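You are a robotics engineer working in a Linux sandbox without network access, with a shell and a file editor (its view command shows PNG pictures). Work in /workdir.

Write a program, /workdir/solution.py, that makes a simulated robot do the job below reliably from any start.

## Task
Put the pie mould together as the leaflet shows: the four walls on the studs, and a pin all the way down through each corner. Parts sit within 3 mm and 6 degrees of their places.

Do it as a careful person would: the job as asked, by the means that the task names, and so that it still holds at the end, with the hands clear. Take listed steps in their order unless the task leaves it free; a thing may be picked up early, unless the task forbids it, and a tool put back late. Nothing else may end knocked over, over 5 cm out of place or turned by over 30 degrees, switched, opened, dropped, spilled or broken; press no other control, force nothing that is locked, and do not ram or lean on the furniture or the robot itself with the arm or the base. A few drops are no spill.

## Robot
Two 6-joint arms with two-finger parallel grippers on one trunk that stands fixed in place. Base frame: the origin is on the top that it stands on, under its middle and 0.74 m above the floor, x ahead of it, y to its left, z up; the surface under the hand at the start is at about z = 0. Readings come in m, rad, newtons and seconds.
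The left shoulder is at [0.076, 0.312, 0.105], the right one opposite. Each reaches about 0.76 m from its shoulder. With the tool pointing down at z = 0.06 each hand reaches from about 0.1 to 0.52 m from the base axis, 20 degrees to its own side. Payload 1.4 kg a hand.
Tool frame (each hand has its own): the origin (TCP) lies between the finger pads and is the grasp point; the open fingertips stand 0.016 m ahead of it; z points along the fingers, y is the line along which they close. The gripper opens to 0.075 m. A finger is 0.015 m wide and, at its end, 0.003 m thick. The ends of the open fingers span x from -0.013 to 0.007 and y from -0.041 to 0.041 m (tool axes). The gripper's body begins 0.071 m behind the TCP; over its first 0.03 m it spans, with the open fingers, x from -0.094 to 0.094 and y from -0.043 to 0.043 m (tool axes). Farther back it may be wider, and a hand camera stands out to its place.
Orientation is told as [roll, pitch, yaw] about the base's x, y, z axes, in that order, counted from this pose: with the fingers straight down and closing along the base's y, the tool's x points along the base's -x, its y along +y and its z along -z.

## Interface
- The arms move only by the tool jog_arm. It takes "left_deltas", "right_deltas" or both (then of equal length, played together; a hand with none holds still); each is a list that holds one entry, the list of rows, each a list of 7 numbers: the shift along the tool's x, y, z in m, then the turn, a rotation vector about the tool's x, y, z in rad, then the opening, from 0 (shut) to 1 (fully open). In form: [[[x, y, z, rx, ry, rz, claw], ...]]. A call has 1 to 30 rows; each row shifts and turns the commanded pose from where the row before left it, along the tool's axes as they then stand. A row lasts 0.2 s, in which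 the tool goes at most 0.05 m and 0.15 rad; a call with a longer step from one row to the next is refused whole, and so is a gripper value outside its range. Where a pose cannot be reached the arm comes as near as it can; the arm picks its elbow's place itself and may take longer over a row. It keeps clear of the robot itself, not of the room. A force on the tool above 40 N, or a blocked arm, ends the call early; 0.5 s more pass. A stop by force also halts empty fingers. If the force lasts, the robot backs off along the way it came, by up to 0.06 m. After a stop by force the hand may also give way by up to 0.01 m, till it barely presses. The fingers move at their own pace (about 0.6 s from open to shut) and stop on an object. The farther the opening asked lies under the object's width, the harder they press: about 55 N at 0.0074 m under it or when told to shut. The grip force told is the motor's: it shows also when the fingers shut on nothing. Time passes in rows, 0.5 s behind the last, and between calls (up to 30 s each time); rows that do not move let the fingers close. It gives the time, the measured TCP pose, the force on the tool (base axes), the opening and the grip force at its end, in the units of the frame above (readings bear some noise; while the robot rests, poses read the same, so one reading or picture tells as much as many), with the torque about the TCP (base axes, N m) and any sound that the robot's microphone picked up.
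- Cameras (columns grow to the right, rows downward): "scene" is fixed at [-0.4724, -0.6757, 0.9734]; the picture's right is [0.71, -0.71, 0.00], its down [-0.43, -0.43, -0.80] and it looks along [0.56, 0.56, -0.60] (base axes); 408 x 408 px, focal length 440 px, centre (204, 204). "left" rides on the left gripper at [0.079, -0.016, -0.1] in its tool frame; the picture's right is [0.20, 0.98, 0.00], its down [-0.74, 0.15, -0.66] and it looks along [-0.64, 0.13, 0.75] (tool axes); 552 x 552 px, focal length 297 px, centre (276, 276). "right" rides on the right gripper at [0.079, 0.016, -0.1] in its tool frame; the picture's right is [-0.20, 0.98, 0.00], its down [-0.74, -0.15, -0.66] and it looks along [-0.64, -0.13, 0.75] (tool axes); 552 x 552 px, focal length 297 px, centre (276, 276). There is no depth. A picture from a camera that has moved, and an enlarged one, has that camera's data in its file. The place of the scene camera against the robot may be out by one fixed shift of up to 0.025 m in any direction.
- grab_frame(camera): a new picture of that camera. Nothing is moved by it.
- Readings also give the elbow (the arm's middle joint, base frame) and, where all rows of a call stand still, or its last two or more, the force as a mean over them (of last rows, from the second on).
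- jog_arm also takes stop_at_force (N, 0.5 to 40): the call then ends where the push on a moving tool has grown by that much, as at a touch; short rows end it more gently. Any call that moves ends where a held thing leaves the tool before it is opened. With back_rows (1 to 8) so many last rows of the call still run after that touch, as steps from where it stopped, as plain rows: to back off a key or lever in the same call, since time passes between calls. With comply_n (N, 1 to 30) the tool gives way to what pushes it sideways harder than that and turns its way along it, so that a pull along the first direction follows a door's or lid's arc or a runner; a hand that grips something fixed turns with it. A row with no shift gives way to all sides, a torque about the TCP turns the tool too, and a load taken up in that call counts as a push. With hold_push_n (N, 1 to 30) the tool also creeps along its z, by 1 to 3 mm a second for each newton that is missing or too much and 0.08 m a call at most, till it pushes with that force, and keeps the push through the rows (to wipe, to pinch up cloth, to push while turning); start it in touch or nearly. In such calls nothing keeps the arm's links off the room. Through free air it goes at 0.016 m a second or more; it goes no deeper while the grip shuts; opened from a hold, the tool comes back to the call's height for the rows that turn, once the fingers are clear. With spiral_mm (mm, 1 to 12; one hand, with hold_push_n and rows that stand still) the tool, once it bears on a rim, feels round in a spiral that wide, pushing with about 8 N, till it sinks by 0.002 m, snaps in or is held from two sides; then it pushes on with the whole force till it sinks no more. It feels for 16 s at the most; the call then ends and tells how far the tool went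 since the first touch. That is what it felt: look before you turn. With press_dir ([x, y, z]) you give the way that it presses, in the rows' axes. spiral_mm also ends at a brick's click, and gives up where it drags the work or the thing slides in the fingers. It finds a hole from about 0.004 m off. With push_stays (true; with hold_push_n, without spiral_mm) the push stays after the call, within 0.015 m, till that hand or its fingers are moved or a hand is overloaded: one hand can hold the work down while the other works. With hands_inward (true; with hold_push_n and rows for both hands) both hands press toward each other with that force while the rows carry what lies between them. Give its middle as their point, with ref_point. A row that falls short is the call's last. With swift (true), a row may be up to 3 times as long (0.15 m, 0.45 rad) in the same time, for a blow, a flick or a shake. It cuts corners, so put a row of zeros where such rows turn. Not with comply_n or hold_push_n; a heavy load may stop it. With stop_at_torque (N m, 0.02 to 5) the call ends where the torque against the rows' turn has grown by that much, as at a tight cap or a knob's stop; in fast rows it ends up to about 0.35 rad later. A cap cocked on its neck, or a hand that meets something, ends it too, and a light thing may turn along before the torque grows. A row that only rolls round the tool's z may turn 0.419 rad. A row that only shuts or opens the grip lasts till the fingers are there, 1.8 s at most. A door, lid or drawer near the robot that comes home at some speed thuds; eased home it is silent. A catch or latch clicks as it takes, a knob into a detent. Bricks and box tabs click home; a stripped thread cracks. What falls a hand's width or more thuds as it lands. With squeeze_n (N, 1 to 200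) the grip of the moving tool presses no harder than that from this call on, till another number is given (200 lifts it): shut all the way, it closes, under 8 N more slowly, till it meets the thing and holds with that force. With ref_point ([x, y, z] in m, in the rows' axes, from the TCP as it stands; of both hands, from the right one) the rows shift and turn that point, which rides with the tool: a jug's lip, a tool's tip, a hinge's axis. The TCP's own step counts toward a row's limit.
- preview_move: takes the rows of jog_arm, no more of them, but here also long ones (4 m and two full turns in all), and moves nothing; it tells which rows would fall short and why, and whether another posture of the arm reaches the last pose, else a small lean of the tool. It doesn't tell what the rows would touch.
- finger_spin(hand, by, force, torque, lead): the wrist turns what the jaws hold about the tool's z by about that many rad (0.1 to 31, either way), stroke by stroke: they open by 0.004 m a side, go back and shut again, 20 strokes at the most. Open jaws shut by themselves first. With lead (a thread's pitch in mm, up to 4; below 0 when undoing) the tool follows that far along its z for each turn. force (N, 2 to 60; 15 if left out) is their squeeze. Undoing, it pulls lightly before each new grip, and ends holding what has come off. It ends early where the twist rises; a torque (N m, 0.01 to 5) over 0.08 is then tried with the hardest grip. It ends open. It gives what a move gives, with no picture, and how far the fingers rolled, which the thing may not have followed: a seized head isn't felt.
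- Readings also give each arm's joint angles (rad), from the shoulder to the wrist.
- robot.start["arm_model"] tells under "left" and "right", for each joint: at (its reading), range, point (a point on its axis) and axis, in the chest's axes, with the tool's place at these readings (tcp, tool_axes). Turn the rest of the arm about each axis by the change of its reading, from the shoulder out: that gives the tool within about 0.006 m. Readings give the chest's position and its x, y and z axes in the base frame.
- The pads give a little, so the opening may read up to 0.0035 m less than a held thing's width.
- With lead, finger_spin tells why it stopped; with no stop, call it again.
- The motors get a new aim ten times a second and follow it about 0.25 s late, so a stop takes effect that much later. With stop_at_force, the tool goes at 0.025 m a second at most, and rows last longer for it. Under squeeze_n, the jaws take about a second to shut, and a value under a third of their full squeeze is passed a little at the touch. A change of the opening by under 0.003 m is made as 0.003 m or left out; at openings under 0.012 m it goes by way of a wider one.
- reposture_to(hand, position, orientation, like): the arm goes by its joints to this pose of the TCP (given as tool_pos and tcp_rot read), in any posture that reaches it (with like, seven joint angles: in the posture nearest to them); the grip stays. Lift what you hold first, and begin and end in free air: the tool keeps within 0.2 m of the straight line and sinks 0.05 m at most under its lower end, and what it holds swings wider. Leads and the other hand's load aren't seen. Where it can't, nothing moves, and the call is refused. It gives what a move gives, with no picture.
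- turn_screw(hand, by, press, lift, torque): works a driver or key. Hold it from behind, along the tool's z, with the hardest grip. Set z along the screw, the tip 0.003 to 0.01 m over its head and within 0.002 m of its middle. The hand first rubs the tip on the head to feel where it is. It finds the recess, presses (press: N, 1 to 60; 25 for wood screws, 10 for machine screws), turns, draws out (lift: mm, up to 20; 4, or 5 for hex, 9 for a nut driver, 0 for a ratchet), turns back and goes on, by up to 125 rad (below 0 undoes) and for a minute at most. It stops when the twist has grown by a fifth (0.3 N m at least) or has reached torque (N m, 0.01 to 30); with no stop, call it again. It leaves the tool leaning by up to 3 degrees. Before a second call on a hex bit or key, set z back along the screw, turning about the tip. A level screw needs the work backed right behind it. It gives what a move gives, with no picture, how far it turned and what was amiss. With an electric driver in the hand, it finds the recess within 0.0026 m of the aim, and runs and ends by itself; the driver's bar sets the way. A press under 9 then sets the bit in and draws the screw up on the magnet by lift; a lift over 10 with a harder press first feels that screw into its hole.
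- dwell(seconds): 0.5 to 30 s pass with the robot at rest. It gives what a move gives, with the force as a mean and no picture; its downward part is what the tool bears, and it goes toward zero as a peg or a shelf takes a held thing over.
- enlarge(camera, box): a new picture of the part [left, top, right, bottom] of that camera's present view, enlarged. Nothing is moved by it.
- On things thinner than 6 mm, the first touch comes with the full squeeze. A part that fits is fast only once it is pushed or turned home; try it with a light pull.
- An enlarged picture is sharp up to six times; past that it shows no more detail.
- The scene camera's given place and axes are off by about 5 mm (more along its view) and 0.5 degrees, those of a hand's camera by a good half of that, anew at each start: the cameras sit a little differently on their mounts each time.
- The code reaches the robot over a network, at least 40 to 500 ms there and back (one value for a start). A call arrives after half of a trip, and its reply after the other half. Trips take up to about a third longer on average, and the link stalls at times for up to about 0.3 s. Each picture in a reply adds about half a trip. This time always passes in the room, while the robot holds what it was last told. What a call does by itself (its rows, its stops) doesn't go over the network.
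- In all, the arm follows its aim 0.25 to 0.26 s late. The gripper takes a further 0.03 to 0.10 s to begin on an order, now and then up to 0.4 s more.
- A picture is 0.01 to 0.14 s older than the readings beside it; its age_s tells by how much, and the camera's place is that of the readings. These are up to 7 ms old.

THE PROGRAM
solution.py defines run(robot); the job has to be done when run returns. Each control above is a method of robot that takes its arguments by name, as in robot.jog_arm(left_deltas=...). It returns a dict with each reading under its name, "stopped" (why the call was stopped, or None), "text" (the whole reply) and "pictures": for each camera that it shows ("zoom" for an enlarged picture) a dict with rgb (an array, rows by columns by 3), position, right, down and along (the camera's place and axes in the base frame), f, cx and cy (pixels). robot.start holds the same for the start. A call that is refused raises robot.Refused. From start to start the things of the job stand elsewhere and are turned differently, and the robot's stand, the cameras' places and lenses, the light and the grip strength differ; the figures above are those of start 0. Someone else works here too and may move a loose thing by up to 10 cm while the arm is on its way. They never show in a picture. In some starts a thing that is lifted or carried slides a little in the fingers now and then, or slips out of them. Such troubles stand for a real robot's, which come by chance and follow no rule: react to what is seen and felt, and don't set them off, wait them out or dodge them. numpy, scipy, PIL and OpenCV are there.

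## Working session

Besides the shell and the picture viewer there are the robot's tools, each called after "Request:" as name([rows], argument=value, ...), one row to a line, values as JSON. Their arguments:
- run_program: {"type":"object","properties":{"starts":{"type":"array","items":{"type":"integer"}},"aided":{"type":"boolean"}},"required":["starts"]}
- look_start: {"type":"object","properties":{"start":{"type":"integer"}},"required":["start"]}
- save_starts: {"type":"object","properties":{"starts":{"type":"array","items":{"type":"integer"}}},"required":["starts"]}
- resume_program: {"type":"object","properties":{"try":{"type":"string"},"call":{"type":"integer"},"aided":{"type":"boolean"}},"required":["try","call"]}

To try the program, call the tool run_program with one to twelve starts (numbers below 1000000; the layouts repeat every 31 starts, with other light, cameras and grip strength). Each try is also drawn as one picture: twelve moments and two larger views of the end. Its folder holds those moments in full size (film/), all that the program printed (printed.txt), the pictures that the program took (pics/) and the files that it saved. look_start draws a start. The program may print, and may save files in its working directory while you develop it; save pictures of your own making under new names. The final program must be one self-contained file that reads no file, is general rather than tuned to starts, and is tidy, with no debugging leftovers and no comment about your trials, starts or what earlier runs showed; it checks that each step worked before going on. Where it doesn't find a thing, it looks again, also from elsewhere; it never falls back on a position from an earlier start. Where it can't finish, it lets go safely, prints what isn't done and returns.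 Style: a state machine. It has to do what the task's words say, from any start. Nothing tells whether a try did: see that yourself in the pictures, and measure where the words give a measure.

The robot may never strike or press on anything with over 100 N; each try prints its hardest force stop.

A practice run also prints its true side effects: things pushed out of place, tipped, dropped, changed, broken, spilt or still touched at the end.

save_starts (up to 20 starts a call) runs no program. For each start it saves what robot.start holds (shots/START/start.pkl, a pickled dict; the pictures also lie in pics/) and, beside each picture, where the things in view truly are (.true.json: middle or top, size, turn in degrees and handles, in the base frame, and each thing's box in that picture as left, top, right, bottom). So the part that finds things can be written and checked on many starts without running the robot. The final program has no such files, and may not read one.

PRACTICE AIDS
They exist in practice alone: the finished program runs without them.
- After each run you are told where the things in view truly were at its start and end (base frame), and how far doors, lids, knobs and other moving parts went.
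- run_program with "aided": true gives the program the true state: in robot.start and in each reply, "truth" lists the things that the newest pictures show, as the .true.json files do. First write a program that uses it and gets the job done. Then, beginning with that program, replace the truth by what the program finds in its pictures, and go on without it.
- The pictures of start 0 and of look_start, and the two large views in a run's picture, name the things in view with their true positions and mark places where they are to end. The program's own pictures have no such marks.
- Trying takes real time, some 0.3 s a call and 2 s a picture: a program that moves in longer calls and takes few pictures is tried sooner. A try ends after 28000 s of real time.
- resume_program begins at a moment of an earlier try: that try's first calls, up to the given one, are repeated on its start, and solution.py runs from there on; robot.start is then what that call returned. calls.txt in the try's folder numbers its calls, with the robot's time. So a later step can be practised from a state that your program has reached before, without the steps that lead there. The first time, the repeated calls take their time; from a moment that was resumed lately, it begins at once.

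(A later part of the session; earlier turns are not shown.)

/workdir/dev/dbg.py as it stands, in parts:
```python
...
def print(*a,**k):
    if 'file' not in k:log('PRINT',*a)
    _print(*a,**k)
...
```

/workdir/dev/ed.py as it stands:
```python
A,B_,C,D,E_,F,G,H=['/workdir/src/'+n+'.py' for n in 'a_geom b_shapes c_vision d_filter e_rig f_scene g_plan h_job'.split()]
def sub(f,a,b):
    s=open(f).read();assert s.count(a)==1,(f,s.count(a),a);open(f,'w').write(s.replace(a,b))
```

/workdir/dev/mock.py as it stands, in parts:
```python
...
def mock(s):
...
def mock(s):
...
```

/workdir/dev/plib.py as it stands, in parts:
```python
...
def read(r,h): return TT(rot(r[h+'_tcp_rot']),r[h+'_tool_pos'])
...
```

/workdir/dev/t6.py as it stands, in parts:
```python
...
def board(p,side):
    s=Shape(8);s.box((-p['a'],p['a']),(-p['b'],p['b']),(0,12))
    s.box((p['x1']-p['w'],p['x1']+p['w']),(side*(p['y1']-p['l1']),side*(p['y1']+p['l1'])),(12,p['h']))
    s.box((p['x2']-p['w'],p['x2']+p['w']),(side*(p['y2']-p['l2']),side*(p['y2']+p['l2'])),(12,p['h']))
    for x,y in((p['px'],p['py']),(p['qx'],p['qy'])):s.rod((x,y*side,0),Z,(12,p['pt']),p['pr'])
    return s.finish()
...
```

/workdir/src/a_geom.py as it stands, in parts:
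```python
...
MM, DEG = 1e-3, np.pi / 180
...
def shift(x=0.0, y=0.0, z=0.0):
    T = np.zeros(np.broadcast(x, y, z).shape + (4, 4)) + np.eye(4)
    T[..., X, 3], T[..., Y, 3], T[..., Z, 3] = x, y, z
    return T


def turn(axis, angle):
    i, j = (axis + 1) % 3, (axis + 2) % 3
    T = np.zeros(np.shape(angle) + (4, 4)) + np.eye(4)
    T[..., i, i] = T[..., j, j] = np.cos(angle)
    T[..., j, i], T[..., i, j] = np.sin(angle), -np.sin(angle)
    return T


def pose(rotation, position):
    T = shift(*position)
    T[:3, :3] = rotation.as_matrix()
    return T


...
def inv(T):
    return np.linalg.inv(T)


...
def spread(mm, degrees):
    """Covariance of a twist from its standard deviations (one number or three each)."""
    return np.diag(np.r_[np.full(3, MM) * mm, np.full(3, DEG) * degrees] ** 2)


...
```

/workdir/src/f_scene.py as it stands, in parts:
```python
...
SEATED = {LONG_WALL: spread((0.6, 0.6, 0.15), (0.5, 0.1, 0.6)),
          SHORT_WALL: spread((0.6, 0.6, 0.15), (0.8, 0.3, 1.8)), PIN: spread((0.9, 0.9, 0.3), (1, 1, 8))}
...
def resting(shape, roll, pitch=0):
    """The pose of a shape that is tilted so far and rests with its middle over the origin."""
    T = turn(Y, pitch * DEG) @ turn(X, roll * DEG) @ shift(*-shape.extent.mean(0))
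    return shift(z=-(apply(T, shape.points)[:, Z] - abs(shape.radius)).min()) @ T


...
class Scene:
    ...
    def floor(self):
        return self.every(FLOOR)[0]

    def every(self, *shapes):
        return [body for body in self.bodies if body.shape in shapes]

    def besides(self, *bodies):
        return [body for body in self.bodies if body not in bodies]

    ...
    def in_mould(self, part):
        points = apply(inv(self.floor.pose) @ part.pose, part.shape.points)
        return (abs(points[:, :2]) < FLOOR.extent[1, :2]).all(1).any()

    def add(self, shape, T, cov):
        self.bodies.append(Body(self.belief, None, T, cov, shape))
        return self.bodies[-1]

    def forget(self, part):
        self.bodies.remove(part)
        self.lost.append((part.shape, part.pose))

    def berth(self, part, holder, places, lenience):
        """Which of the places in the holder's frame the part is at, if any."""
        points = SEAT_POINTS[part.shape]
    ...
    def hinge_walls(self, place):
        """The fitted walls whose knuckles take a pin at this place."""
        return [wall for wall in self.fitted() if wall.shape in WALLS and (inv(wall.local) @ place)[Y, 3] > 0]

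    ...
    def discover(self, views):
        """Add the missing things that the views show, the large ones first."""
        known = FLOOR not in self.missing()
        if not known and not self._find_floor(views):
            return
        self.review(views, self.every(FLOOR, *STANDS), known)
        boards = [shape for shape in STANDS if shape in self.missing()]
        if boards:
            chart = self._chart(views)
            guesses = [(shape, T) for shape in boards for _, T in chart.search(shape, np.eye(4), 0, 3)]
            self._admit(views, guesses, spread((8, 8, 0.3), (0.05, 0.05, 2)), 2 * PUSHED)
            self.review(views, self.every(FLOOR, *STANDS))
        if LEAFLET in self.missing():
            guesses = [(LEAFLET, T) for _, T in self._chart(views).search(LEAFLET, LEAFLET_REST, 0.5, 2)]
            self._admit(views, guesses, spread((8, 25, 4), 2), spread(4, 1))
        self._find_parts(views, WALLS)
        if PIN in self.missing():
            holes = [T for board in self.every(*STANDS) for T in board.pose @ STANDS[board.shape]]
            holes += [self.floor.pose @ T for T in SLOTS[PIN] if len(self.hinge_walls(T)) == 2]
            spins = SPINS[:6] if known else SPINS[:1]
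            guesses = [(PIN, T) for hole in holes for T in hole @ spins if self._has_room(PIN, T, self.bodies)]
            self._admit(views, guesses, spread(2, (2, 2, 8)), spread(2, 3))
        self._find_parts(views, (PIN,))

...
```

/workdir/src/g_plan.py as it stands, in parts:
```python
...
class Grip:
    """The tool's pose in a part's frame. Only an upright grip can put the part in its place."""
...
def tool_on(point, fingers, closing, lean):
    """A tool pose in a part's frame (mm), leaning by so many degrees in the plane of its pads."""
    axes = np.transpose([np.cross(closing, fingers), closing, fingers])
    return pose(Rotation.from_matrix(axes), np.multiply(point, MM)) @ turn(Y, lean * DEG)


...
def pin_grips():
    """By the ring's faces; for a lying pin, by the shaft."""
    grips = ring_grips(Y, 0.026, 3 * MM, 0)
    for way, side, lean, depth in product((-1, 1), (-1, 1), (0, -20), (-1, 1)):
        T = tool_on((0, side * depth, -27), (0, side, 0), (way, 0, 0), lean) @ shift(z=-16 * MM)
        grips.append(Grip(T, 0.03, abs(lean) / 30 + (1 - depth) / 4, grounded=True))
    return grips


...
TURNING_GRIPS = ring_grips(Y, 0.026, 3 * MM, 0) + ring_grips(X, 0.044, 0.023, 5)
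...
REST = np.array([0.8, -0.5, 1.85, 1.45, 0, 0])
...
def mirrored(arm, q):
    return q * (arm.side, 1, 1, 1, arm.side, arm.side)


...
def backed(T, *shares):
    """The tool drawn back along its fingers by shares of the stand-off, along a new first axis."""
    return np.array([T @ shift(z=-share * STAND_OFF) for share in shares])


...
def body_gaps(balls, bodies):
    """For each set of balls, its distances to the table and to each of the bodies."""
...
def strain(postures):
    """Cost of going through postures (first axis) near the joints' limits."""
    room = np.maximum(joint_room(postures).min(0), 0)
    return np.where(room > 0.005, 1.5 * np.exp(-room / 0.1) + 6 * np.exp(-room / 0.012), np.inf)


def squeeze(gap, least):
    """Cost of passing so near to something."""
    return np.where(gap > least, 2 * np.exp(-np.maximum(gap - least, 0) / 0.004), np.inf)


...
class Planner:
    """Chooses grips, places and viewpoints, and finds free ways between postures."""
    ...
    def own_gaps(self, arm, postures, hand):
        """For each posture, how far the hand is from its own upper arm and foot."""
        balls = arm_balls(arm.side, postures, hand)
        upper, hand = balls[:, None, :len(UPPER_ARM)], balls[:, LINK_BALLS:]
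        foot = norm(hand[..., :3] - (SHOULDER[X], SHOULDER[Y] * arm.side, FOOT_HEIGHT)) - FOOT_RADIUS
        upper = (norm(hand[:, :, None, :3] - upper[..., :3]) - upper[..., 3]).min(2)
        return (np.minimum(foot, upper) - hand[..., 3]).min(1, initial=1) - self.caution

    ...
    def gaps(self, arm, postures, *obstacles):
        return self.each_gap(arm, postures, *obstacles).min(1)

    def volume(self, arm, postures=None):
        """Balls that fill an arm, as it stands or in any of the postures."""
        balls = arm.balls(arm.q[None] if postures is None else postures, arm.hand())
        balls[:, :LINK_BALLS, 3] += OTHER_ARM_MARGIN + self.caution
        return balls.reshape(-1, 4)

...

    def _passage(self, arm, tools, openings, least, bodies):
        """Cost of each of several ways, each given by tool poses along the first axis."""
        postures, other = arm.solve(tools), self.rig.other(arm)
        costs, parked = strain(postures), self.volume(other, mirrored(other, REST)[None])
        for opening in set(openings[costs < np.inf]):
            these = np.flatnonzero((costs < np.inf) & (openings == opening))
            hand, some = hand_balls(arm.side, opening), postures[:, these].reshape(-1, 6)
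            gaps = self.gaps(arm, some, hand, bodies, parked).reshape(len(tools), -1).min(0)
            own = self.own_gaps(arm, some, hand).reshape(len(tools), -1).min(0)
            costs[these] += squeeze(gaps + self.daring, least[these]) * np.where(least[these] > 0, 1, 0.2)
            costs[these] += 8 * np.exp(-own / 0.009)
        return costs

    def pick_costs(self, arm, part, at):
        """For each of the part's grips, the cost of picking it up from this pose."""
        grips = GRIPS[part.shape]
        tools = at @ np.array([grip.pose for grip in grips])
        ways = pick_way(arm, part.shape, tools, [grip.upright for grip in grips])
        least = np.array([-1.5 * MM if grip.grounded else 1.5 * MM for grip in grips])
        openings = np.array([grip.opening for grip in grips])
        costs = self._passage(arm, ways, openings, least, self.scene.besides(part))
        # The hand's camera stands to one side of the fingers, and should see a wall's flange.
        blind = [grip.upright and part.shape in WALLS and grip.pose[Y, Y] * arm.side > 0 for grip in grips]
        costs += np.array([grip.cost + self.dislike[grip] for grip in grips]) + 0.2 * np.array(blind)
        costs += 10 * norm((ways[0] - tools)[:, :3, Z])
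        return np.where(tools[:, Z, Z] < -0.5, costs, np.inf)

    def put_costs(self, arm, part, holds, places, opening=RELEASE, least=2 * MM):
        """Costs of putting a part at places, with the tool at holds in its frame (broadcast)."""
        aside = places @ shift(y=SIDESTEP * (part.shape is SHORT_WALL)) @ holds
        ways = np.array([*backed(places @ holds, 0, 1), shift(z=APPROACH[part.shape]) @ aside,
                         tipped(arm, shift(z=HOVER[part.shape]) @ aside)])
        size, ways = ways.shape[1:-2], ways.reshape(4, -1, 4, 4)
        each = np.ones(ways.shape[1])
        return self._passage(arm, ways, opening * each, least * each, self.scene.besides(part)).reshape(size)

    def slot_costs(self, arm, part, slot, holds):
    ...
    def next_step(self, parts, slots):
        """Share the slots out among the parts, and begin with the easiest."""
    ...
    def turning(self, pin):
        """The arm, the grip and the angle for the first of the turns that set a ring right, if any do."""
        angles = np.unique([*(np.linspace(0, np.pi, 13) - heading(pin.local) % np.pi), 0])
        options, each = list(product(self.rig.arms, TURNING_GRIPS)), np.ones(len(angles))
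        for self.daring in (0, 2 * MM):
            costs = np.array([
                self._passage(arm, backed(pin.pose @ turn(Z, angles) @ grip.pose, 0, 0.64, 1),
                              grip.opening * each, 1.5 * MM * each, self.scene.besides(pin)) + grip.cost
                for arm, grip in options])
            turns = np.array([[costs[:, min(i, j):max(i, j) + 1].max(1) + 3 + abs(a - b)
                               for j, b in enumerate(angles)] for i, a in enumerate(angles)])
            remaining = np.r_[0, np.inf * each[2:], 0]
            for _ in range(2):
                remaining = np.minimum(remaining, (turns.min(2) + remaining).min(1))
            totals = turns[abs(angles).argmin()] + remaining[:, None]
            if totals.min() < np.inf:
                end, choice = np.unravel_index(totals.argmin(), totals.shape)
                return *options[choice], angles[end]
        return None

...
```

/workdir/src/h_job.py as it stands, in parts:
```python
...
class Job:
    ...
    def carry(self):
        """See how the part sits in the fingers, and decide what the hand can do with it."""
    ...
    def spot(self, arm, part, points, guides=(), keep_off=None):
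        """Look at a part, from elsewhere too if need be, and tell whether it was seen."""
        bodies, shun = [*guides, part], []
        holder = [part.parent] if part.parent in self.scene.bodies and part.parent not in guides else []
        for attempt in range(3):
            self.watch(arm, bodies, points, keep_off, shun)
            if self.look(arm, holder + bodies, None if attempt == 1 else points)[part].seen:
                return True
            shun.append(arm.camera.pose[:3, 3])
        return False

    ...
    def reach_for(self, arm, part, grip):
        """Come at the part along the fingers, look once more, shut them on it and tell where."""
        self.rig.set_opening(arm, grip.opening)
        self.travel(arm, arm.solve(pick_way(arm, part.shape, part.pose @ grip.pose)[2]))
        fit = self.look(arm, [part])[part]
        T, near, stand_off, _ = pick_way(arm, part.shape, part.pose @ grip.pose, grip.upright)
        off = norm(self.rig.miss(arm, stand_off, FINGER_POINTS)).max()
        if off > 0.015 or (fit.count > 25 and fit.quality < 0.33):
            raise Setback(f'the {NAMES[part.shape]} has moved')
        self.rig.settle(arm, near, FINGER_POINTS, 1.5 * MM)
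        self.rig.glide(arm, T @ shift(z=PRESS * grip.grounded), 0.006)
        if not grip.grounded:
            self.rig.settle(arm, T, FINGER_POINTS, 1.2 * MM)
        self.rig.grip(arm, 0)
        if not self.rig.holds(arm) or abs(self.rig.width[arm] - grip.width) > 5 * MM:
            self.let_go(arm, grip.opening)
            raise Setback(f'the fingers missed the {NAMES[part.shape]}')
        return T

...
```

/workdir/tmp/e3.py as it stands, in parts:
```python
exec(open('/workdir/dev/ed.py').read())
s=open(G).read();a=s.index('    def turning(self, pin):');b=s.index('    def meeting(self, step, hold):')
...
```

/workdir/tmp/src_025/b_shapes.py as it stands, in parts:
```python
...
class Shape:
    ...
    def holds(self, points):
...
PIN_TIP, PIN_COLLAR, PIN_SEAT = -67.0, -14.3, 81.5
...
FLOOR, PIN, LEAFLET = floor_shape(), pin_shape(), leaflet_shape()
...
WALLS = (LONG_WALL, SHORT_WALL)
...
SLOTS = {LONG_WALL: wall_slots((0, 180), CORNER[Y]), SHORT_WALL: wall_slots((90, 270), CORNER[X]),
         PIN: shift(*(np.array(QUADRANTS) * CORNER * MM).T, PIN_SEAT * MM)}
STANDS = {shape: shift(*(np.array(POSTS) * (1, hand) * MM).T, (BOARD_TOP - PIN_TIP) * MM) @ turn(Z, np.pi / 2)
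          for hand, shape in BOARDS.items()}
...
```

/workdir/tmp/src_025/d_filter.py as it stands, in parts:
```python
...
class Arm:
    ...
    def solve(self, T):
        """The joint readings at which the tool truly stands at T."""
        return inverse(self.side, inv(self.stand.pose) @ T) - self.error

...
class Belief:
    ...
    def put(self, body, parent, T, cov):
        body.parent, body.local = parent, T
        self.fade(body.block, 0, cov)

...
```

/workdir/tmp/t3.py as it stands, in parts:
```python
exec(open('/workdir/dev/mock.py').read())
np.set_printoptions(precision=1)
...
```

```bash
cd /workdir; cat > dev/lying.py <<'E'
exec(open('/workdir/dev/mock.py').read())
rng=np.random.default_rng(int(sys.argv[1]));mode=sys.argv[2];res=[]
for k in range(int(sys.argv[3])):
    s=int(rng.integers(31));sc=mock(s);P=Planner(sc);fl=sc.floor
    for sh in WALLS:
        for i,b in enumerate(sc.every(sh)):sc.belief.put(b,fl,SLOTS[sh][i],SEATED[sh]);b.slot=i
    pins=sc.every(PIN);p=pins[rng.integers(4)];c=p.pose[:2,3]
    for b in pins:
        if b is not p:sc.bodies.remove(b)
    for _ in range(5000):
        R=turn(Z,rng.uniform(0,6.3))@resting(PIN,93)
        if mode=='post':T=shift(*(c+rng.normal(0,.03,2)),.012)@R
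        elif mode=='in':T=fl.pose@shift(rng.uniform(-.06,.06),rng.uniform(-.03,.03),.0095)@R
        else:T=fl.pose@shift(rng.uniform(-.18,.18),rng.uniform(-.12,.12))@R
        if body_gaps(carry(T,np.c_[PIN.points,abs(PIN.radius)])+(0,0,.001,0),sc.besides(p)).min()>0:break
    sc.belief.put(p,None,T,spread(1,1))
    try:st=P.next_step([p],[int(rng.integers(4))]);res.append('%.0f/%.0f'%(st.cost,P.daring*1000))
    except Setback:res.append('NO')
print(mode,' '.join(res))
E
(python dev/lying.py 0 post 30 & python dev/lying.py 0 near 15; python dev/lying.py 0 in 12; wait)
cat > tmp/e4.py <<'E'
exec(open('/workdir/dev/ed.py').read())
sub(G,'''    for way, side, lean, depth in product((-1, 1), (-1, 1), (0, -20), (-1, 1)):
        T = tool_on((0, side * depth, -27), (0, side, 0), (way, 0, 0), lean) @ shift(z=-16 * MM)
        grips.append(Grip(T, 0.03, abs(lean) / 30 + (1 - depth) / 4, grounded=True))
''','''    for way, side, lean, z, opening in product((-1, 1), (-1, 1), (0, -20), (-27, -40, -53), (0.03, 0.014)):
        T = tool_on((0, side * 0.5, z), (0, side, 0), (way, 0, 0), lean) @ shift(z=-16 * MM)
        grips.append(Grip(T, opening, abs(lean) / 30 - (z + 27) / 40 + (0.03 - opening) * 40, grounded=True))
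''')
sub(G,'''    def _passage(self, arm, tools, openings, least, bodies):
        """Cost of each of several ways, each given by tool poses along the first axis."""
        postures, other = arm.solve(tools), self.rig.other(arm)
        costs, parked = strain(postures), self.volume(other, mirrored(other, REST)[None])
''','''    def _passage(self, arm, tools, openings, least, bodies):
        """Cost of each of several ways (tool poses along the first axis) that keep the least gaps."""
        postures, other = arm.solve(tools), self.rig.other(arm)
        costs, parked = strain(postures), self.volume(other, mirrored(other, REST)[None])
        openings, least = np.broadcast_to(openings, costs.shape), np.broadcast_to(least, tools.shape[:2])
''')
sub(G,'''            gaps = self.gaps(arm, some, hand, bodies, parked).reshape(len(tools), -1).min(0)
            own = self.own_gaps(arm, some, hand).reshape(len(tools), -1).min(0)
            costs[these] += squeeze(gaps + self.daring, least[these]) * np.where(least[these] > 0, 1, 0.2)
            costs[these] += 8 * np.exp(-own / 0.009)
''','''            gaps = self.gaps(arm, some, hand, bodies, parked).reshape(len(tools), -1)
            own = self.own_gaps(arm, some, hand).reshape(len(tools), -1).min(0)
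            tight = squeeze(gaps + self.daring, least[:, these]) * np.where(least[:, these] > 0, 1, 0.2)
            costs[these] += tight.max(0) + 8 * np.exp(-own / 0.009)
''')
sub(G,'''        least = np.array([-1.5 * MM if grip.grounded else 1.5 * MM for grip in grips])
        openings = np.array([grip.opening for grip in grips])
        costs = self._passage(arm, ways, openings, least, self.scene.besides(part))
''','''        # Fingertips may touch what the part lies on, but shortly before they have to be free.
        ways = np.insert(ways, 1, ways[0] @ shift(z=-0.01), 0)
        least = np.full(ways.shape[:2], 1.5 * MM)
        least[0, [grip.grounded for grip in grips]] = -2 * MM
        costs = self._passage(arm, ways, [grip.opening for grip in grips], least, self.scene.besides(part))
''')
sub(G,'''        each = np.ones(ways.shape[1])
        return self._passage(arm, ways, opening * each, least * each, self.scene.besides(part)).reshape(size)
''','''        return self._passage(arm, ways, opening, least, self.scene.besides(part)).reshape(size)
''')
sub(G,'''        options, each = list(product(self.rig.arms, TURNING_GRIPS)), np.ones(len(angles))
''','''        options, tools = list(product(self.rig.arms, TURNING_GRIPS)), pin.pose @ turn(Z, angles)
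''')
sub(G,'''            costs = np.array([
                self._passage(arm, backed(pin.pose @ turn(Z, angles) @ grip.pose, 0, 0.64, 1),
                              grip.opening * each, 1.5 * MM * each, self.scene.besides(pin)) + grip.cost
                for arm, grip in options])
''','''            costs = np.array([grip.cost + self._passage(arm, backed(tools @ grip.pose, 0, 0.64, 1), grip.opening,
                                                        1.5 * MM, self.scene.besides(pin))
                              for arm, grip in options])
''')
sub(G,'remaining = np.r_[0, np.inf * each[2:], 0]','remaining = np.r_[0, np.full(len(angles) - 2, np.inf), 0]')
sub(F,'''        self.lost.append((part.shape, part.pose))
''','''        self.lost.append((part.shape, part.pose))
        if part.shape is PIN and self.in_mould(part):
            self.lost.append((PIN, shift(z=PIN_SEAT * MM - part.pose[Z, 3]) @ part.pose))
''')
sub(F,'''            holes += [self.floor.pose @ T for T in SLOTS[PIN] if len(self.hinge_walls(T)) == 2]
''','')
sub(F,'''    def add(self, shape, T, cov):''','''    def boards_under(self, part):
        boards = self.every(*STANDS)
        return [board for board in boards if (abs((inv(board.pose) @ part.pose)[:2, 3]) < 0.13).all()]

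    def add(self, shape, T, cov):''')
sub(H,'''        holder = [part.parent] if part.parent in self.scene.bodies and part.parent not in guides else []
''','''        holder = [part.parent] if part.parent in self.scene.bodies and part.parent not in guides else []
        if part.shape is PIN and part.parent is None:
            holder = self.scene.boards_under(part)
''')
sub(H,'''        self.rig.grip(arm, 0)
        if not self.rig.holds(arm)''','''        with suppress(Setback):  # the other hand may lose the part just as this one takes it
            self.rig.grip(arm, 0)
        if not self.rig.holds(arm)''')
E
python tmp/e4.py; echo after; (python dev/lying.py 0 post 30 & python dev/lying.py 0 near 15; python dev/lying.py 0 in 12; wait)
```

```text
near 14/0 13/0 NO 14/0 13/0 14/0 14/0 13/0 14/0 13/0 14/0 NO NO 13/0 13/0
in 14/0 14/0 14/2 14/5 14/0 14/2 14/0 14/5 14/2 14/0 13/5 13/5
post 13/0 NO 14/0 13/5 14/0 NO 14/5 14/0 13/0 14/0 13/2 16/0 13/0 14/0 14/5 13/0 13/5 14/0 14/0 13/0 13/0 NO 13/0 14/0 13/0 14/2 13/0 13/0 13/0 14/0
after
near 14/0 13/0 NO 14/0 13/0 14/0 13/0 13/0 13/0 13/0 13/0 NO NO 13/0 14/0
in 15/0 15/0 15/0 15/0 14/0 15/0 15/0 18/0 15/0 14/0 15/0 15/0
post 13/0 15/0 14/0 14/0 13/0 15/0 15/0 14/0 13/0 13/0 14/0 15/0 13/0 14/0 16/0 13/0 15/0 14/0 13/0 13/0 13/0 17/0 14/0 14/0 13/0 14/0 13/0 14/0 13/0 14/0
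```

```bash
cd /workdir; ls; ls src dev; wc -l src/*.py; cat mk.sh; cat dev/mrand.sh
```

```text
__pycache__
dev
mk.sh
pics
runs
shots
solution.py
src
start0
tmp
tools_mont.py
dev:
b2.py
bundle.py
bundle0.py
cal1.py
cal2.py
cal3.py
cal4.py
cover.py
dbg.py
ed.py
f1.py
f2.py
f3.py
f4.py
f5.py
f6.py
f7.py
f8.py
f9.py
floor0.py
gl.py
hand1.py
inject.py
kin0.py
lay.py
lib.py
lying.py
m1.py
mall.sh
mock.py
moved.py
mrand.sh
ov.py
p2.py
p3.py
p4.py
p5.py
p6.py
plib.py
probe_lib.py
rec.py
s1.py
s2.py
sc1.py
sc2.py
sc3.py
t1.py
t10.py
t11.py
t12.py
t13.py
t14.py
t2.py
t3.py
t4.py
t5.py
t6.py
t7.py
t8.py
t9.py
tr.py
vis0.py
vp.py
wall1.py
wall2.py

src:
a_geom.py
b_shapes.py
c_vision.py
d_filter.py
e_rig.py
f_scene.py
g_plan.py
h_job.py
   192 src/a_geom.py
   209 src/b_shapes.py
   273 src/c_vision.py
   142 src/d_filter.py
   188 src/e_rig.py
   321 src/f_scene.py
   448 src/g_plan.py
   467 src/h_job.py
  2240 total
#!/bin/bash
cd /workdir; cat src/[a-z]_*.py > solution.py; [ "$1" = final ] || cat dev/dbg.py $1 >> solution.py; python -m py_compile solution.py; python -m pyflakes solution.py 2>/dev/null | head
#!/bin/bash
cd /workdir; d=tmp/mock$1; shift; mkdir -p $d; OMP_NUM_THREADS=1 OPENBLAS_NUM_THREADS=1 MOCKDIR=/workdir/$d nice -n 19 python -u dev/m1.py "$@" > $d/out.txt 2>&1
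```

```bash
cd /workdir; cat src/a_geom.py src/b_shapes.py
```

```text
"""Put the pie mould together: the long walls, the short walls, then a pin through each corner.

The hand cameras find the parts by matching outline models to the edges in their pictures. One
Kalman filter keeps the parts' poses together with the arms' joint errors and the cameras' mounts,
so every look also corrects the arms. A planner picks the hand, the grip and a clear way. The state
machine at the end of the file does the job and checks each step by eye. Units: m and rad, but part
drawings are in mm.
"""
from collections import Counter
from contextlib import suppress
from dataclasses import dataclass
from functools import lru_cache
from itertools import combinations, permutations, product

import cv2
import numpy as np
from scipy.optimize import linear_sum_assignment
from scipy.spatial.distance import cdist
from scipy.spatial.transform import Rotation

MM, DEG = 1e-3, np.pi / 180
X, Y, Z = range(3)


# ------------------------------------------------------------------ poses (4 x 4, may be stacked)

def shift(x=0.0, y=0.0, z=0.0):
    T = np.zeros(np.broadcast(x, y, z).shape + (4, 4)) + np.eye(4)
    T[..., X, 3], T[..., Y, 3], T[..., Z, 3] = x, y, z
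    return T


def turn(axis, angle):
    i, j = (axis + 1) % 3, (axis + 2) % 3
    T = np.zeros(np.shape(angle) + (4, 4)) + np.eye(4)
    T[..., i, i] = T[..., j, j] = np.cos(angle)
    T[..., j, i], T[..., i, j] = np.sin(angle), -np.sin(angle)
    return T


def pose(rotation, position):
    T = shift(*position)
    T[:3, :3] = rotation.as_matrix()
    return T


def from_twist(twist):
    return pose(Rotation.from_rotvec(twist[3:]), twist[:3])


def to_twist(T):
    return np.r_[T[:3, 3], Rotation.from_matrix(T[:3, :3]).as_rotvec()]


def inv(T):
    return np.linalg.inv(T)


def norm(v):
    return np.linalg.norm(v, axis=-1)


def apply(T, points):
    return points @ np.swapaxes(T[..., :3, :3], -1, -2) + T[..., None, :3, 3]


def adjoint(T):
    R = T[:3, :3]
    return np.block([[R, np.cross(T[:3, 3], R.T).T], [np.zeros((3, 3)), R]])


def transfer(cov, T):
    """The covariance of a twist in the frame T, told in the frame that T is given in."""
    return adjoint(T) @ cov @ adjoint(T).T


def heading(T):
    return np.arctan2(T[Y, X], T[X, X])


def spread(mm, degrees):
    """Covariance of a twist from its standard deviations (one number or three each)."""
    return np.diag(np.r_[np.full(3, MM) * mm, np.full(3, DEG) * degrees] ** 2)


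# ------------------------------------------------------------------ the robot's build

SIDES = {'left': 1, 'right': -1}
SHOULDER = (0.06, 0.3, 0.1052)
LINKS = [(Z, (0.02, 0, 0)), (Y, (0, 0, 0.264)), (Y, (-0.06, 0, 0.245)),
         (Y, (0, 0, 0.0741)), (X, (0, 0, 0)), (Z, (0.044, 0, 0.1662))]
# The elbow's range is cut short where the arm would be straight or folded tight, and the shoulder's
# where it leans so far back that the arm's weight no longer takes up its play.
JOINT_LOW = np.array([-2.58, -0.85, 0.485, -1.535, -1.535, -2.059])
JOINT_HIGH = np.array([2.58, 2.059, 2.85, 1.535, 1.535, 2.059])
FULL_OPENING = 0.075
TOOL_DOWN = turn(Y, np.pi)
MOUNTS = {'left': from_twist((0.0786, -0.0164, -0.1004, -0.5996, -0.4879, 1.3036)),
          'right': from_twist((0.0786, 0.0162, -0.0992, -0.5151, -0.632, 1.6895))}

# Sections of a finger in the tool frame: z, least x, greatest x, thickness (mm).
FINGER = np.array([(16, -3, 4, 2), (11, -9, 4.5, 2.5), (0, -17, 5, 3.5), (-14, -31, 5, 6),
                   (-32, -52, 6, 13), (-41, -75, 6, 18), (-46, -94, 7, 22), (-66, -94, 7, 26)])
PALM = np.array([(-94, 8), (-48, 48), (-92, -66)])


def joint_frames(side, q):
    """The frames of the six joints and, last, of the tool."""
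    frames = [shift(SHOULDER[X], SHOULDER[Y] * side, SHOULDER[Z])]
    for i, (axis, link) in enumerate(LINKS):
        frames.append(frames[-1] @ turn(axis, q[..., i]) @ shift(*link))
    return frames


def forward(side, q):
    return joint_frames(side, q)[-1]


def inverse(side, T):
    """Joint angles for tool poses; NaN where they are out of reach."""
    upper, fore, wrist = (norm(np.array(LINKS[i][1])) for i in (1, 2, 3))
    crank = np.arctan2(-LINKS[2][1][X], LINKS[2][1][Z])
    w = T[..., :3, 3] - T[..., :3, :3] @ LINKS[5][1] - np.multiply(SHOULDER, (1, side, 1))
    swing = np.arctan2(w[..., Y], w[..., X])
    M = turn(Z, -swing) @ T
    pitch = np.arctan2(M[..., X, Z], M[..., Z, Z]) % (2 * np.pi)
    out = norm(w[..., :2]) - LINKS[0][1][X] - wrist * np.sin(pitch)
    up = w[..., Z] - wrist * np.cos(pitch)
    cosine = (out ** 2 + up ** 2 - upper ** 2 - fore ** 2) / (2 * upper * fore)
    bend = np.arccos(np.where(abs(cosine) < 1, cosine, np.nan))
    lean = np.arctan2(out, up) - np.arctan2(fore * np.sin(bend), upper + fore * np.cos(bend))
    return np.stack([swing, lean, bend + crank, pitch - lean - bend - crank,
                     -np.arcsin(np.clip(M[..., Y, Z], -1, 1)),
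                     np.arctan2(M[..., Y, X], M[..., Y, Y])], -1)


def joint_room(q, leeway=0.0):
    """How far the nearest joint is from its limit; below 0 where there is no such posture."""
    return np.nan_to_num((np.minimum(q - JOINT_LOW, JOINT_HIGH - q) + leeway).min(-1), nan=-1.0)


def finger_balls(opening):
    """Balls (x, y, z, radius) that fill the two fingers, in the tool frame."""
    balls = []
    for z in (15, 11, 6, 0, -7, -14, -22, -31, -40, -52):
        low, high, thick = (np.interp(-z, -FINGER[:, 0], FINGER[:, i]) for i in (1, 2, 3))
        count = max(2, int((high - low) / (thick + 7)) + 1)
        for x, side in product(np.linspace(low + thick / 2, high - thick / 2, count), (-1, 1)):
            balls.append((x, side * (opening / MM + thick) / 2, z, thick / 2))
    return np.array(balls) * MM


def body_balls(side):
    """Balls that fill the gripper's body and the camera on its stalk, in the tool frame."""
    palm = [(x, y, -79, 15) for x in (-81, -56, -31, -6) for y in (-35, -12, 12, 35)]
    motor = [(-44, 0, z, 33) for z in (-110, -138, -166)] + [(-83, 0, -105, 18)]
    camera = [(x, -0.2 * side * x, -112, 7) for x in (5, 25, 45, 62)] + [(86, -18 * side, -108, 20)]
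    return np.array(palm + motor + camera) * MM


def hand_balls(side, opening):
    return np.vstack([finger_balls(opening), body_balls(side)])


def hand_pieces(opening):
    """Corner points of convex pieces that make up the fingers and the palm."""
    pieces = [np.array(list(product(*PALM))) * MM]
    for side, pair in product((-1, 1), zip(FINGER, FINGER[1:])):
        pieces.append(MM * np.array([(x, side * (opening / MM / 2 + y), z) for z, low, high, thick
                                     in pair for x in (low, high) for y in (0, thick)]))
    return pieces


def carry(T, balls):
    """Balls moved by one or more poses."""
    centres = apply(T, balls[..., :3])
    return np.concatenate([centres, np.broadcast_to(balls[..., 3:], centres.shape[:-1] + (1,))], -1)


UPPER_ARM = np.array([(0, 0, z, 46) for z in range(0, 265, 44)]) * MM
FOREARM = np.array([(-60, 0, z, 36) for z in range(0, 246, 35)]) * MM
WRIST = np.array([(0, y, 0, 38) for y in (-22, 22)] + [(x, 0, 74, 38) for x in (-45, -75)]) * MM
LINK_BALLS = len(UPPER_ARM) + len(FOREARM) + len(WRIST)
FOOT_HEIGHT, FOOT_RADIUS = 0.04, 0.095  # a ball around the arm's foot that the robot keeps its hand out of


def arm_balls(side, q, hand):
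    """Balls that fill the whole arm in postures q, given those of its hand in the tool frame."""
    frames = joint_frames(side, q)
    links = [carry(frames[i] @ turn(Y, q[..., i]), balls)
             for i, balls in ((1, UPPER_ARM), (2, FOREARM), (3, WRIST))]
    return np.concatenate(links + [carry(frames[-1], hand)], -2)


# ------------------------------------------------------------------ drawings of the things

class Shape:
    """Solids (for hiding and collisions) and points along the edges that a camera may see."""

    def __init__(self, step, contrast=3.0):
        self.step, self.contrast = step * MM, contrast  # an edge with this contrast counts half
        self.boxes, self.rods, self._edges = [], [], []

    def edge(self, points, directions, radius=0.0):
        """With a radius, the points lie on a rod's axis and stand for one side of its outline."""
        self._edges.append(np.c_[points * MM, np.broadcast_to(directions, points.shape),
                                 np.full((len(points), 2), (radius * MM, len(self._edges)))])

    def line(self, a, b, radius=0.0):
        a, b = np.array(a, float), np.array(b, float)
        count = max(1, int(norm(b - a) * MM / self.step + 0.37))
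        self.edge(a + np.outer((np.arange(count) + 0.5) / count, b - a), (b - a) / norm(b - a), radius)

    def circle(self, centre, axis, size, count=14, radius=0.0):
        rim = turn(axis, np.arange(count) * 2 * np.pi / count + 0.1)[:, :3]
        self.edge(centre + size * rim[..., (axis + 1) % 3], rim[..., (axis + 2) % 3], radius)

    def box(self, *spans, edges=True):
        spans = np.sort(np.array(spans, float))
        self.boxes.append(spans.T * MM)
        for a, b in combinations(np.array(list(product(*spans))), 2):
            if edges and (a != b).sum() == 1 and norm(b - a) > 3.3:
                self.line(a, b)

    def rod(self, centre, axis, span, radius, ends=(0, 1), count=14):
        tips = np.array([centre, centre], float)
        tips[:, axis] = span
        self.rods.append((axis, tips * MM, radius * MM))
        self.line(*tips, radius)
        self.line(*tips, -radius)
        for end in ends:
            self.circle(tips[end], axis, radius, count)

    def finish(self):
        """Drop the edges that lie inside or flush with a solid, and derive the collision data."""
        rows = np.vstack(self._edges)
        points, along = rows[:, :3], rows[:, 3:6]
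        across = np.roll(along, 1, 1), np.roll(along, 2, 1)
        filled = sum(self.holds(points + 2e-4 * (i * across[0] + j * across[1])).astype(int)
                     for i, j in product((-1, 1), repeat=2))
        rows = rows[(rows[:, 6] != 0) | (abs(along).max(1) < 1 - 1e-9) | (filled % 2 == 1)]
        self.points, self.along, self.radius = rows[:, :3], rows[:, 3:6], rows[:, 6]
        self.group = rows[:, 7].astype(int)
        self.bounds = np.array(self.boxes + [tips + np.outer((-r, r), np.arange(3) != axis)
                                             for axis, tips, r in self.rods])
        self.extent = np.array([self.bounds[:, 0].min(0), self.bounds[:, 1].max(0)])
        self.corners = np.array(list(product(*self.extent.T)))
        self.balls = np.c_[self.points, abs(self.radius)][::2]
        return self

    def holds(self, points):
        inside = np.zeros(len(points), bool)
        for low, high in self.boxes:
            inside |= ((points > low) & (points < high)).all(1)
        for axis, (low, high), radius in self.rods:
            inside |= ((points[:, axis] > low[axis]) & (points[:, axis] < high[axis])
                       & (norm(np.delete(points - low, axis, 1)) < radius))
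        return inside

    def outline(self, eye):
        sideways = np.cross(self.along, eye - self.points)
        return self.points + sideways * (self.radius / (norm(sideways) + 1e-12))[:, None]

    def hides(self, eye, points, skin=1.2e-4):
        """Which of the points the solids hide from the eye."""
        rays = np.where(abs(points - eye) < 1e-9, 1e-9, points - eye)
        hidden = np.zeros(len(points), bool)

        def crossed(enter, leave):
            return (enter < leave) & (enter < 1) & (leave > 0)

        def through(low, high, ray):
            a, b = (low + skin - eye) / ray, (high - skin - eye) / ray
            return np.minimum(a, b), np.maximum(a, b)

        enter, leave = through(*self.extent, rays)
        near = np.flatnonzero(crossed(enter.max(1), leave.min(1)))
        if len(near) == 0:
            return hidden
        for low, high in self.boxes:
            enter, leave = through(low, high, rays[near])
            hidden[near] |= crossed(enter.max(1), leave.min(1))
        for axis, (low, high), radius in self.rods:
            flat, off = np.delete(rays[near], axis, 1), np.delete(eye - low, axis)
            square, mixed = (flat ** 2).sum(1), flat @ off
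            root = np.sqrt(np.maximum(mixed ** 2 - square * (off @ off - (radius - skin) ** 2), 0))
            enter, leave = through(low, high, rays[near])
            hidden[near] |= crossed(np.maximum((-mixed - root) / square, enter[:, axis]),
                                    np.minimum((-mixed + root) / square, leave[:, axis]))
        return hidden

    def distance(self, points, solids=slice(None)):
        bounds = self.bounds[solids]
        beyond = np.maximum(bounds[:, 0] - points[:, None], points[:, None] - bounds[:, 1])
        return (norm(np.maximum(beyond, 0)) + np.minimum(beyond.max(-1), 0)).min(1)


class Assembly:
    """A body and those that are fixed to it, taken as one shape."""
    outline = Shape.outline

    def __init__(self, base, parts):
        self.members = [(base.shape, np.eye(4))] + [(part.shape, part.local) for part in parts]
        self.step, self.contrast = base.shape.step, base.shape.contrast
        self.points = np.vstack([apply(T, shape.points) for shape, T in self.members])
        self.along = np.vstack([shape.along @ T[:3, :3].T for shape, T in self.members])
        self.radius = np.concatenate([shape.radius for shape, _ in self.members])
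        self.group = np.concatenate([shape.group + 100 * i for i, (shape, _) in enumerate(self.members)])

    def hides(self, eye, points):
        return np.any([shape.hides(apply(inv(T), eye[None])[0], apply(inv(T), points))
                       for shape, T in self.members], 0)


QUADRANTS = list(product((-1, 1), repeat=2))
PLATE_TOP, STUD_TOP, BOARD_TOP, POST_TOP = 6.5, 17.0, 12.0, 42.0
WALL_TOP, FLANGE_WIDTH, HOLE_OUT, KNUCKLE_OUT = 62.2, 17.1, 9.3, 6.1
CORNER, POSTS = (98.5, 43.0), ((-40, 35), (-80, 85.3))
PIN_TIP, PIN_COLLAR, PIN_SEAT = -67.0, -14.3, 81.5


def floor_shape():
    shape = Shape(5)
    shape.box((-116.2, 116.2), (-59.3, 59.3), (0, PLATE_TOP))
    shape.box((-89.1, 89.1), (-33.7, 33.7), (PLATE_TOP, 9.5))
    for (i, j), (x, y) in product(QUADRANTS, ((60, 46.1), (101.7, 16))):
        shape.rod((i * x, j * y, 0), Z, (PLATE_TOP, STUD_TOP - 2.5), 2.9, ends=())
        shape.circle((i * x, j * y, STUD_TOP), Z, 2.0, 8)
    return shape.finish()


def wall_shape(length, flange, hole, knuckle, knuckle_span, step):
    """x runs along the wall, y outward to the flange, z up from its foot; lengths are halves."""
    shape = Shape(step)
    shape.box((-length, length), (-1.1, 0.3), (0, WALL_TOP - 1.5))
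    shape.box((-flange, flange), (0, FLANGE_WIDTH), (0, 2.7))
    shape.rod((0, 0.4, WALL_TOP - 1.5), X, (1 - length, length - 1), 1.55, ends=())
    for i in (-1, 1):
        for z in (0, 2.7):
            shape.circle((i * hole, HOLE_OUT, z), Z, 3.8)
        shape.rod((i * knuckle, KNUCKLE_OUT, 0), Z, knuckle_span, 6, count=18)
        shape.circle((i * knuckle, KNUCKLE_OUT, knuckle_span[1]), Z, 4.3)
        shape.box((i * (knuckle - 11.6), i * (knuckle - 4)), (-0.2, 3.4), knuckle_span)
    return shape.finish()


def pin_shape():
    """The origin is the ring's middle, z points up the pin and y through the ring."""
    shape = Shape(3, contrast=1.6)  # the shaft mirrors what is around it
    shape.rod((0, 0, 0), Z, (PIN_TIP + 3, PIN_COLLAR), 2, ends=())
    shape.rod((0, 0, 0), Z, (PIN_COLLAR, PIN_COLLAR + 3), 5.1)
    for radius in (-1.95, 1.95):
        shape.circle((0, 0, 0), Y, 9.9, 24, radius)
    for i in (-1, 1):
        shape.box((i * 8.5, i * 11.3), (-1.5, 1.5), (-4, 4), edges=False)
        shape.box((-4, 4), (-1.5, 1.5), (i * 8.5, i * 11.3), edges=False)
    return shape.finish()


def board_shape(hand):
    """A board with two rails and two posts; the two boards are mirror images."""
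    shape = Shape(8)
    shape.box((-145, 145), (-130, 130), (0, BOARD_TOP))
    shape.box((62.6, 70), (-75, 75), (BOARD_TOP, 24))
    shape.box((-53.9, -46.5), (-81.3 * hand, -29.3 * hand), (BOARD_TOP, 24))
    for x, y in POSTS:
        shape.rod((x, y * hand, 0), Z, (BOARD_TOP, POST_TOP), 11)
    return shape.finish()


def leaflet_shape():
    """The leaflet's face, leaning back toward x, with z up along it."""
    shape = Shape(14)
    shape.box((0, 3), (-210, 210), (0, 297))
    shape.box((3, 40), (-210, 210), (0, 297), edges=False)
    return shape.finish()


FLOOR, PIN, LEAFLET = floor_shape(), pin_shape(), leaflet_shape()
LEAFLET_REST = shift(z=5 * MM) @ turn(Y, 28 * DEG)
BOARDS = {hand: board_shape(hand) for hand in (1, -1)}
LONG_WALL = wall_shape(89.2, 81.9, 60, CORNER[X], (0, 29.9), 4)
SHORT_WALL = wall_shape(34.4, 26.4, 16, CORNER[Y], (31, 62), 3)
WALLS = (LONG_WALL, SHORT_WALL)


def wall_slots(headings, out):
    return turn(Z, np.array(headings) * DEG) @ shift(0, (out - KNUCKLE_OUT) * MM, PLATE_TOP * MM)


# Where the parts belong in the mould floor's frame, and where the pins wait in a board's frame.
SLOTS = {LONG_WALL: wall_slots((0, 180), CORNER[Y]), SHORT_WALL: wall_slots((90, 270), CORNER[X]),
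         PIN: shift(*(np.array(QUADRANTS) * CORNER * MM).T, PIN_SEAT * MM)}
STANDS = {shape: shift(*(np.array(POSTS) * (1, hand) * MM).T, (BOARD_TOP - PIN_TIP) * MM) @ turn(Z, np.pi / 2)
          for hand, shape in BOARDS.items()}
SPINS = turn(Z, np.arange(0, 360, 30) * DEG)
# The points of a part that are lined up on its way down, and those that show that it sits.
AIM_POINTS = {LONG_WALL: np.array([(-75, HOLE_OUT, 0), (75, HOLE_OUT, 0), (0, 0, 30)]) * MM,
              SHORT_WALL: np.array([(-25, HOLE_OUT, 0), (25, HOLE_OUT, 0), (0, 0, 35)]) * MM,
              PIN: np.array([(0, 0, PIN_TIP), (0, 0, -40)]) * MM}
SEAT_POINTS = {**AIM_POINTS, PIN: np.array([(0, 0, PIN_COLLAR)]) * MM}
```

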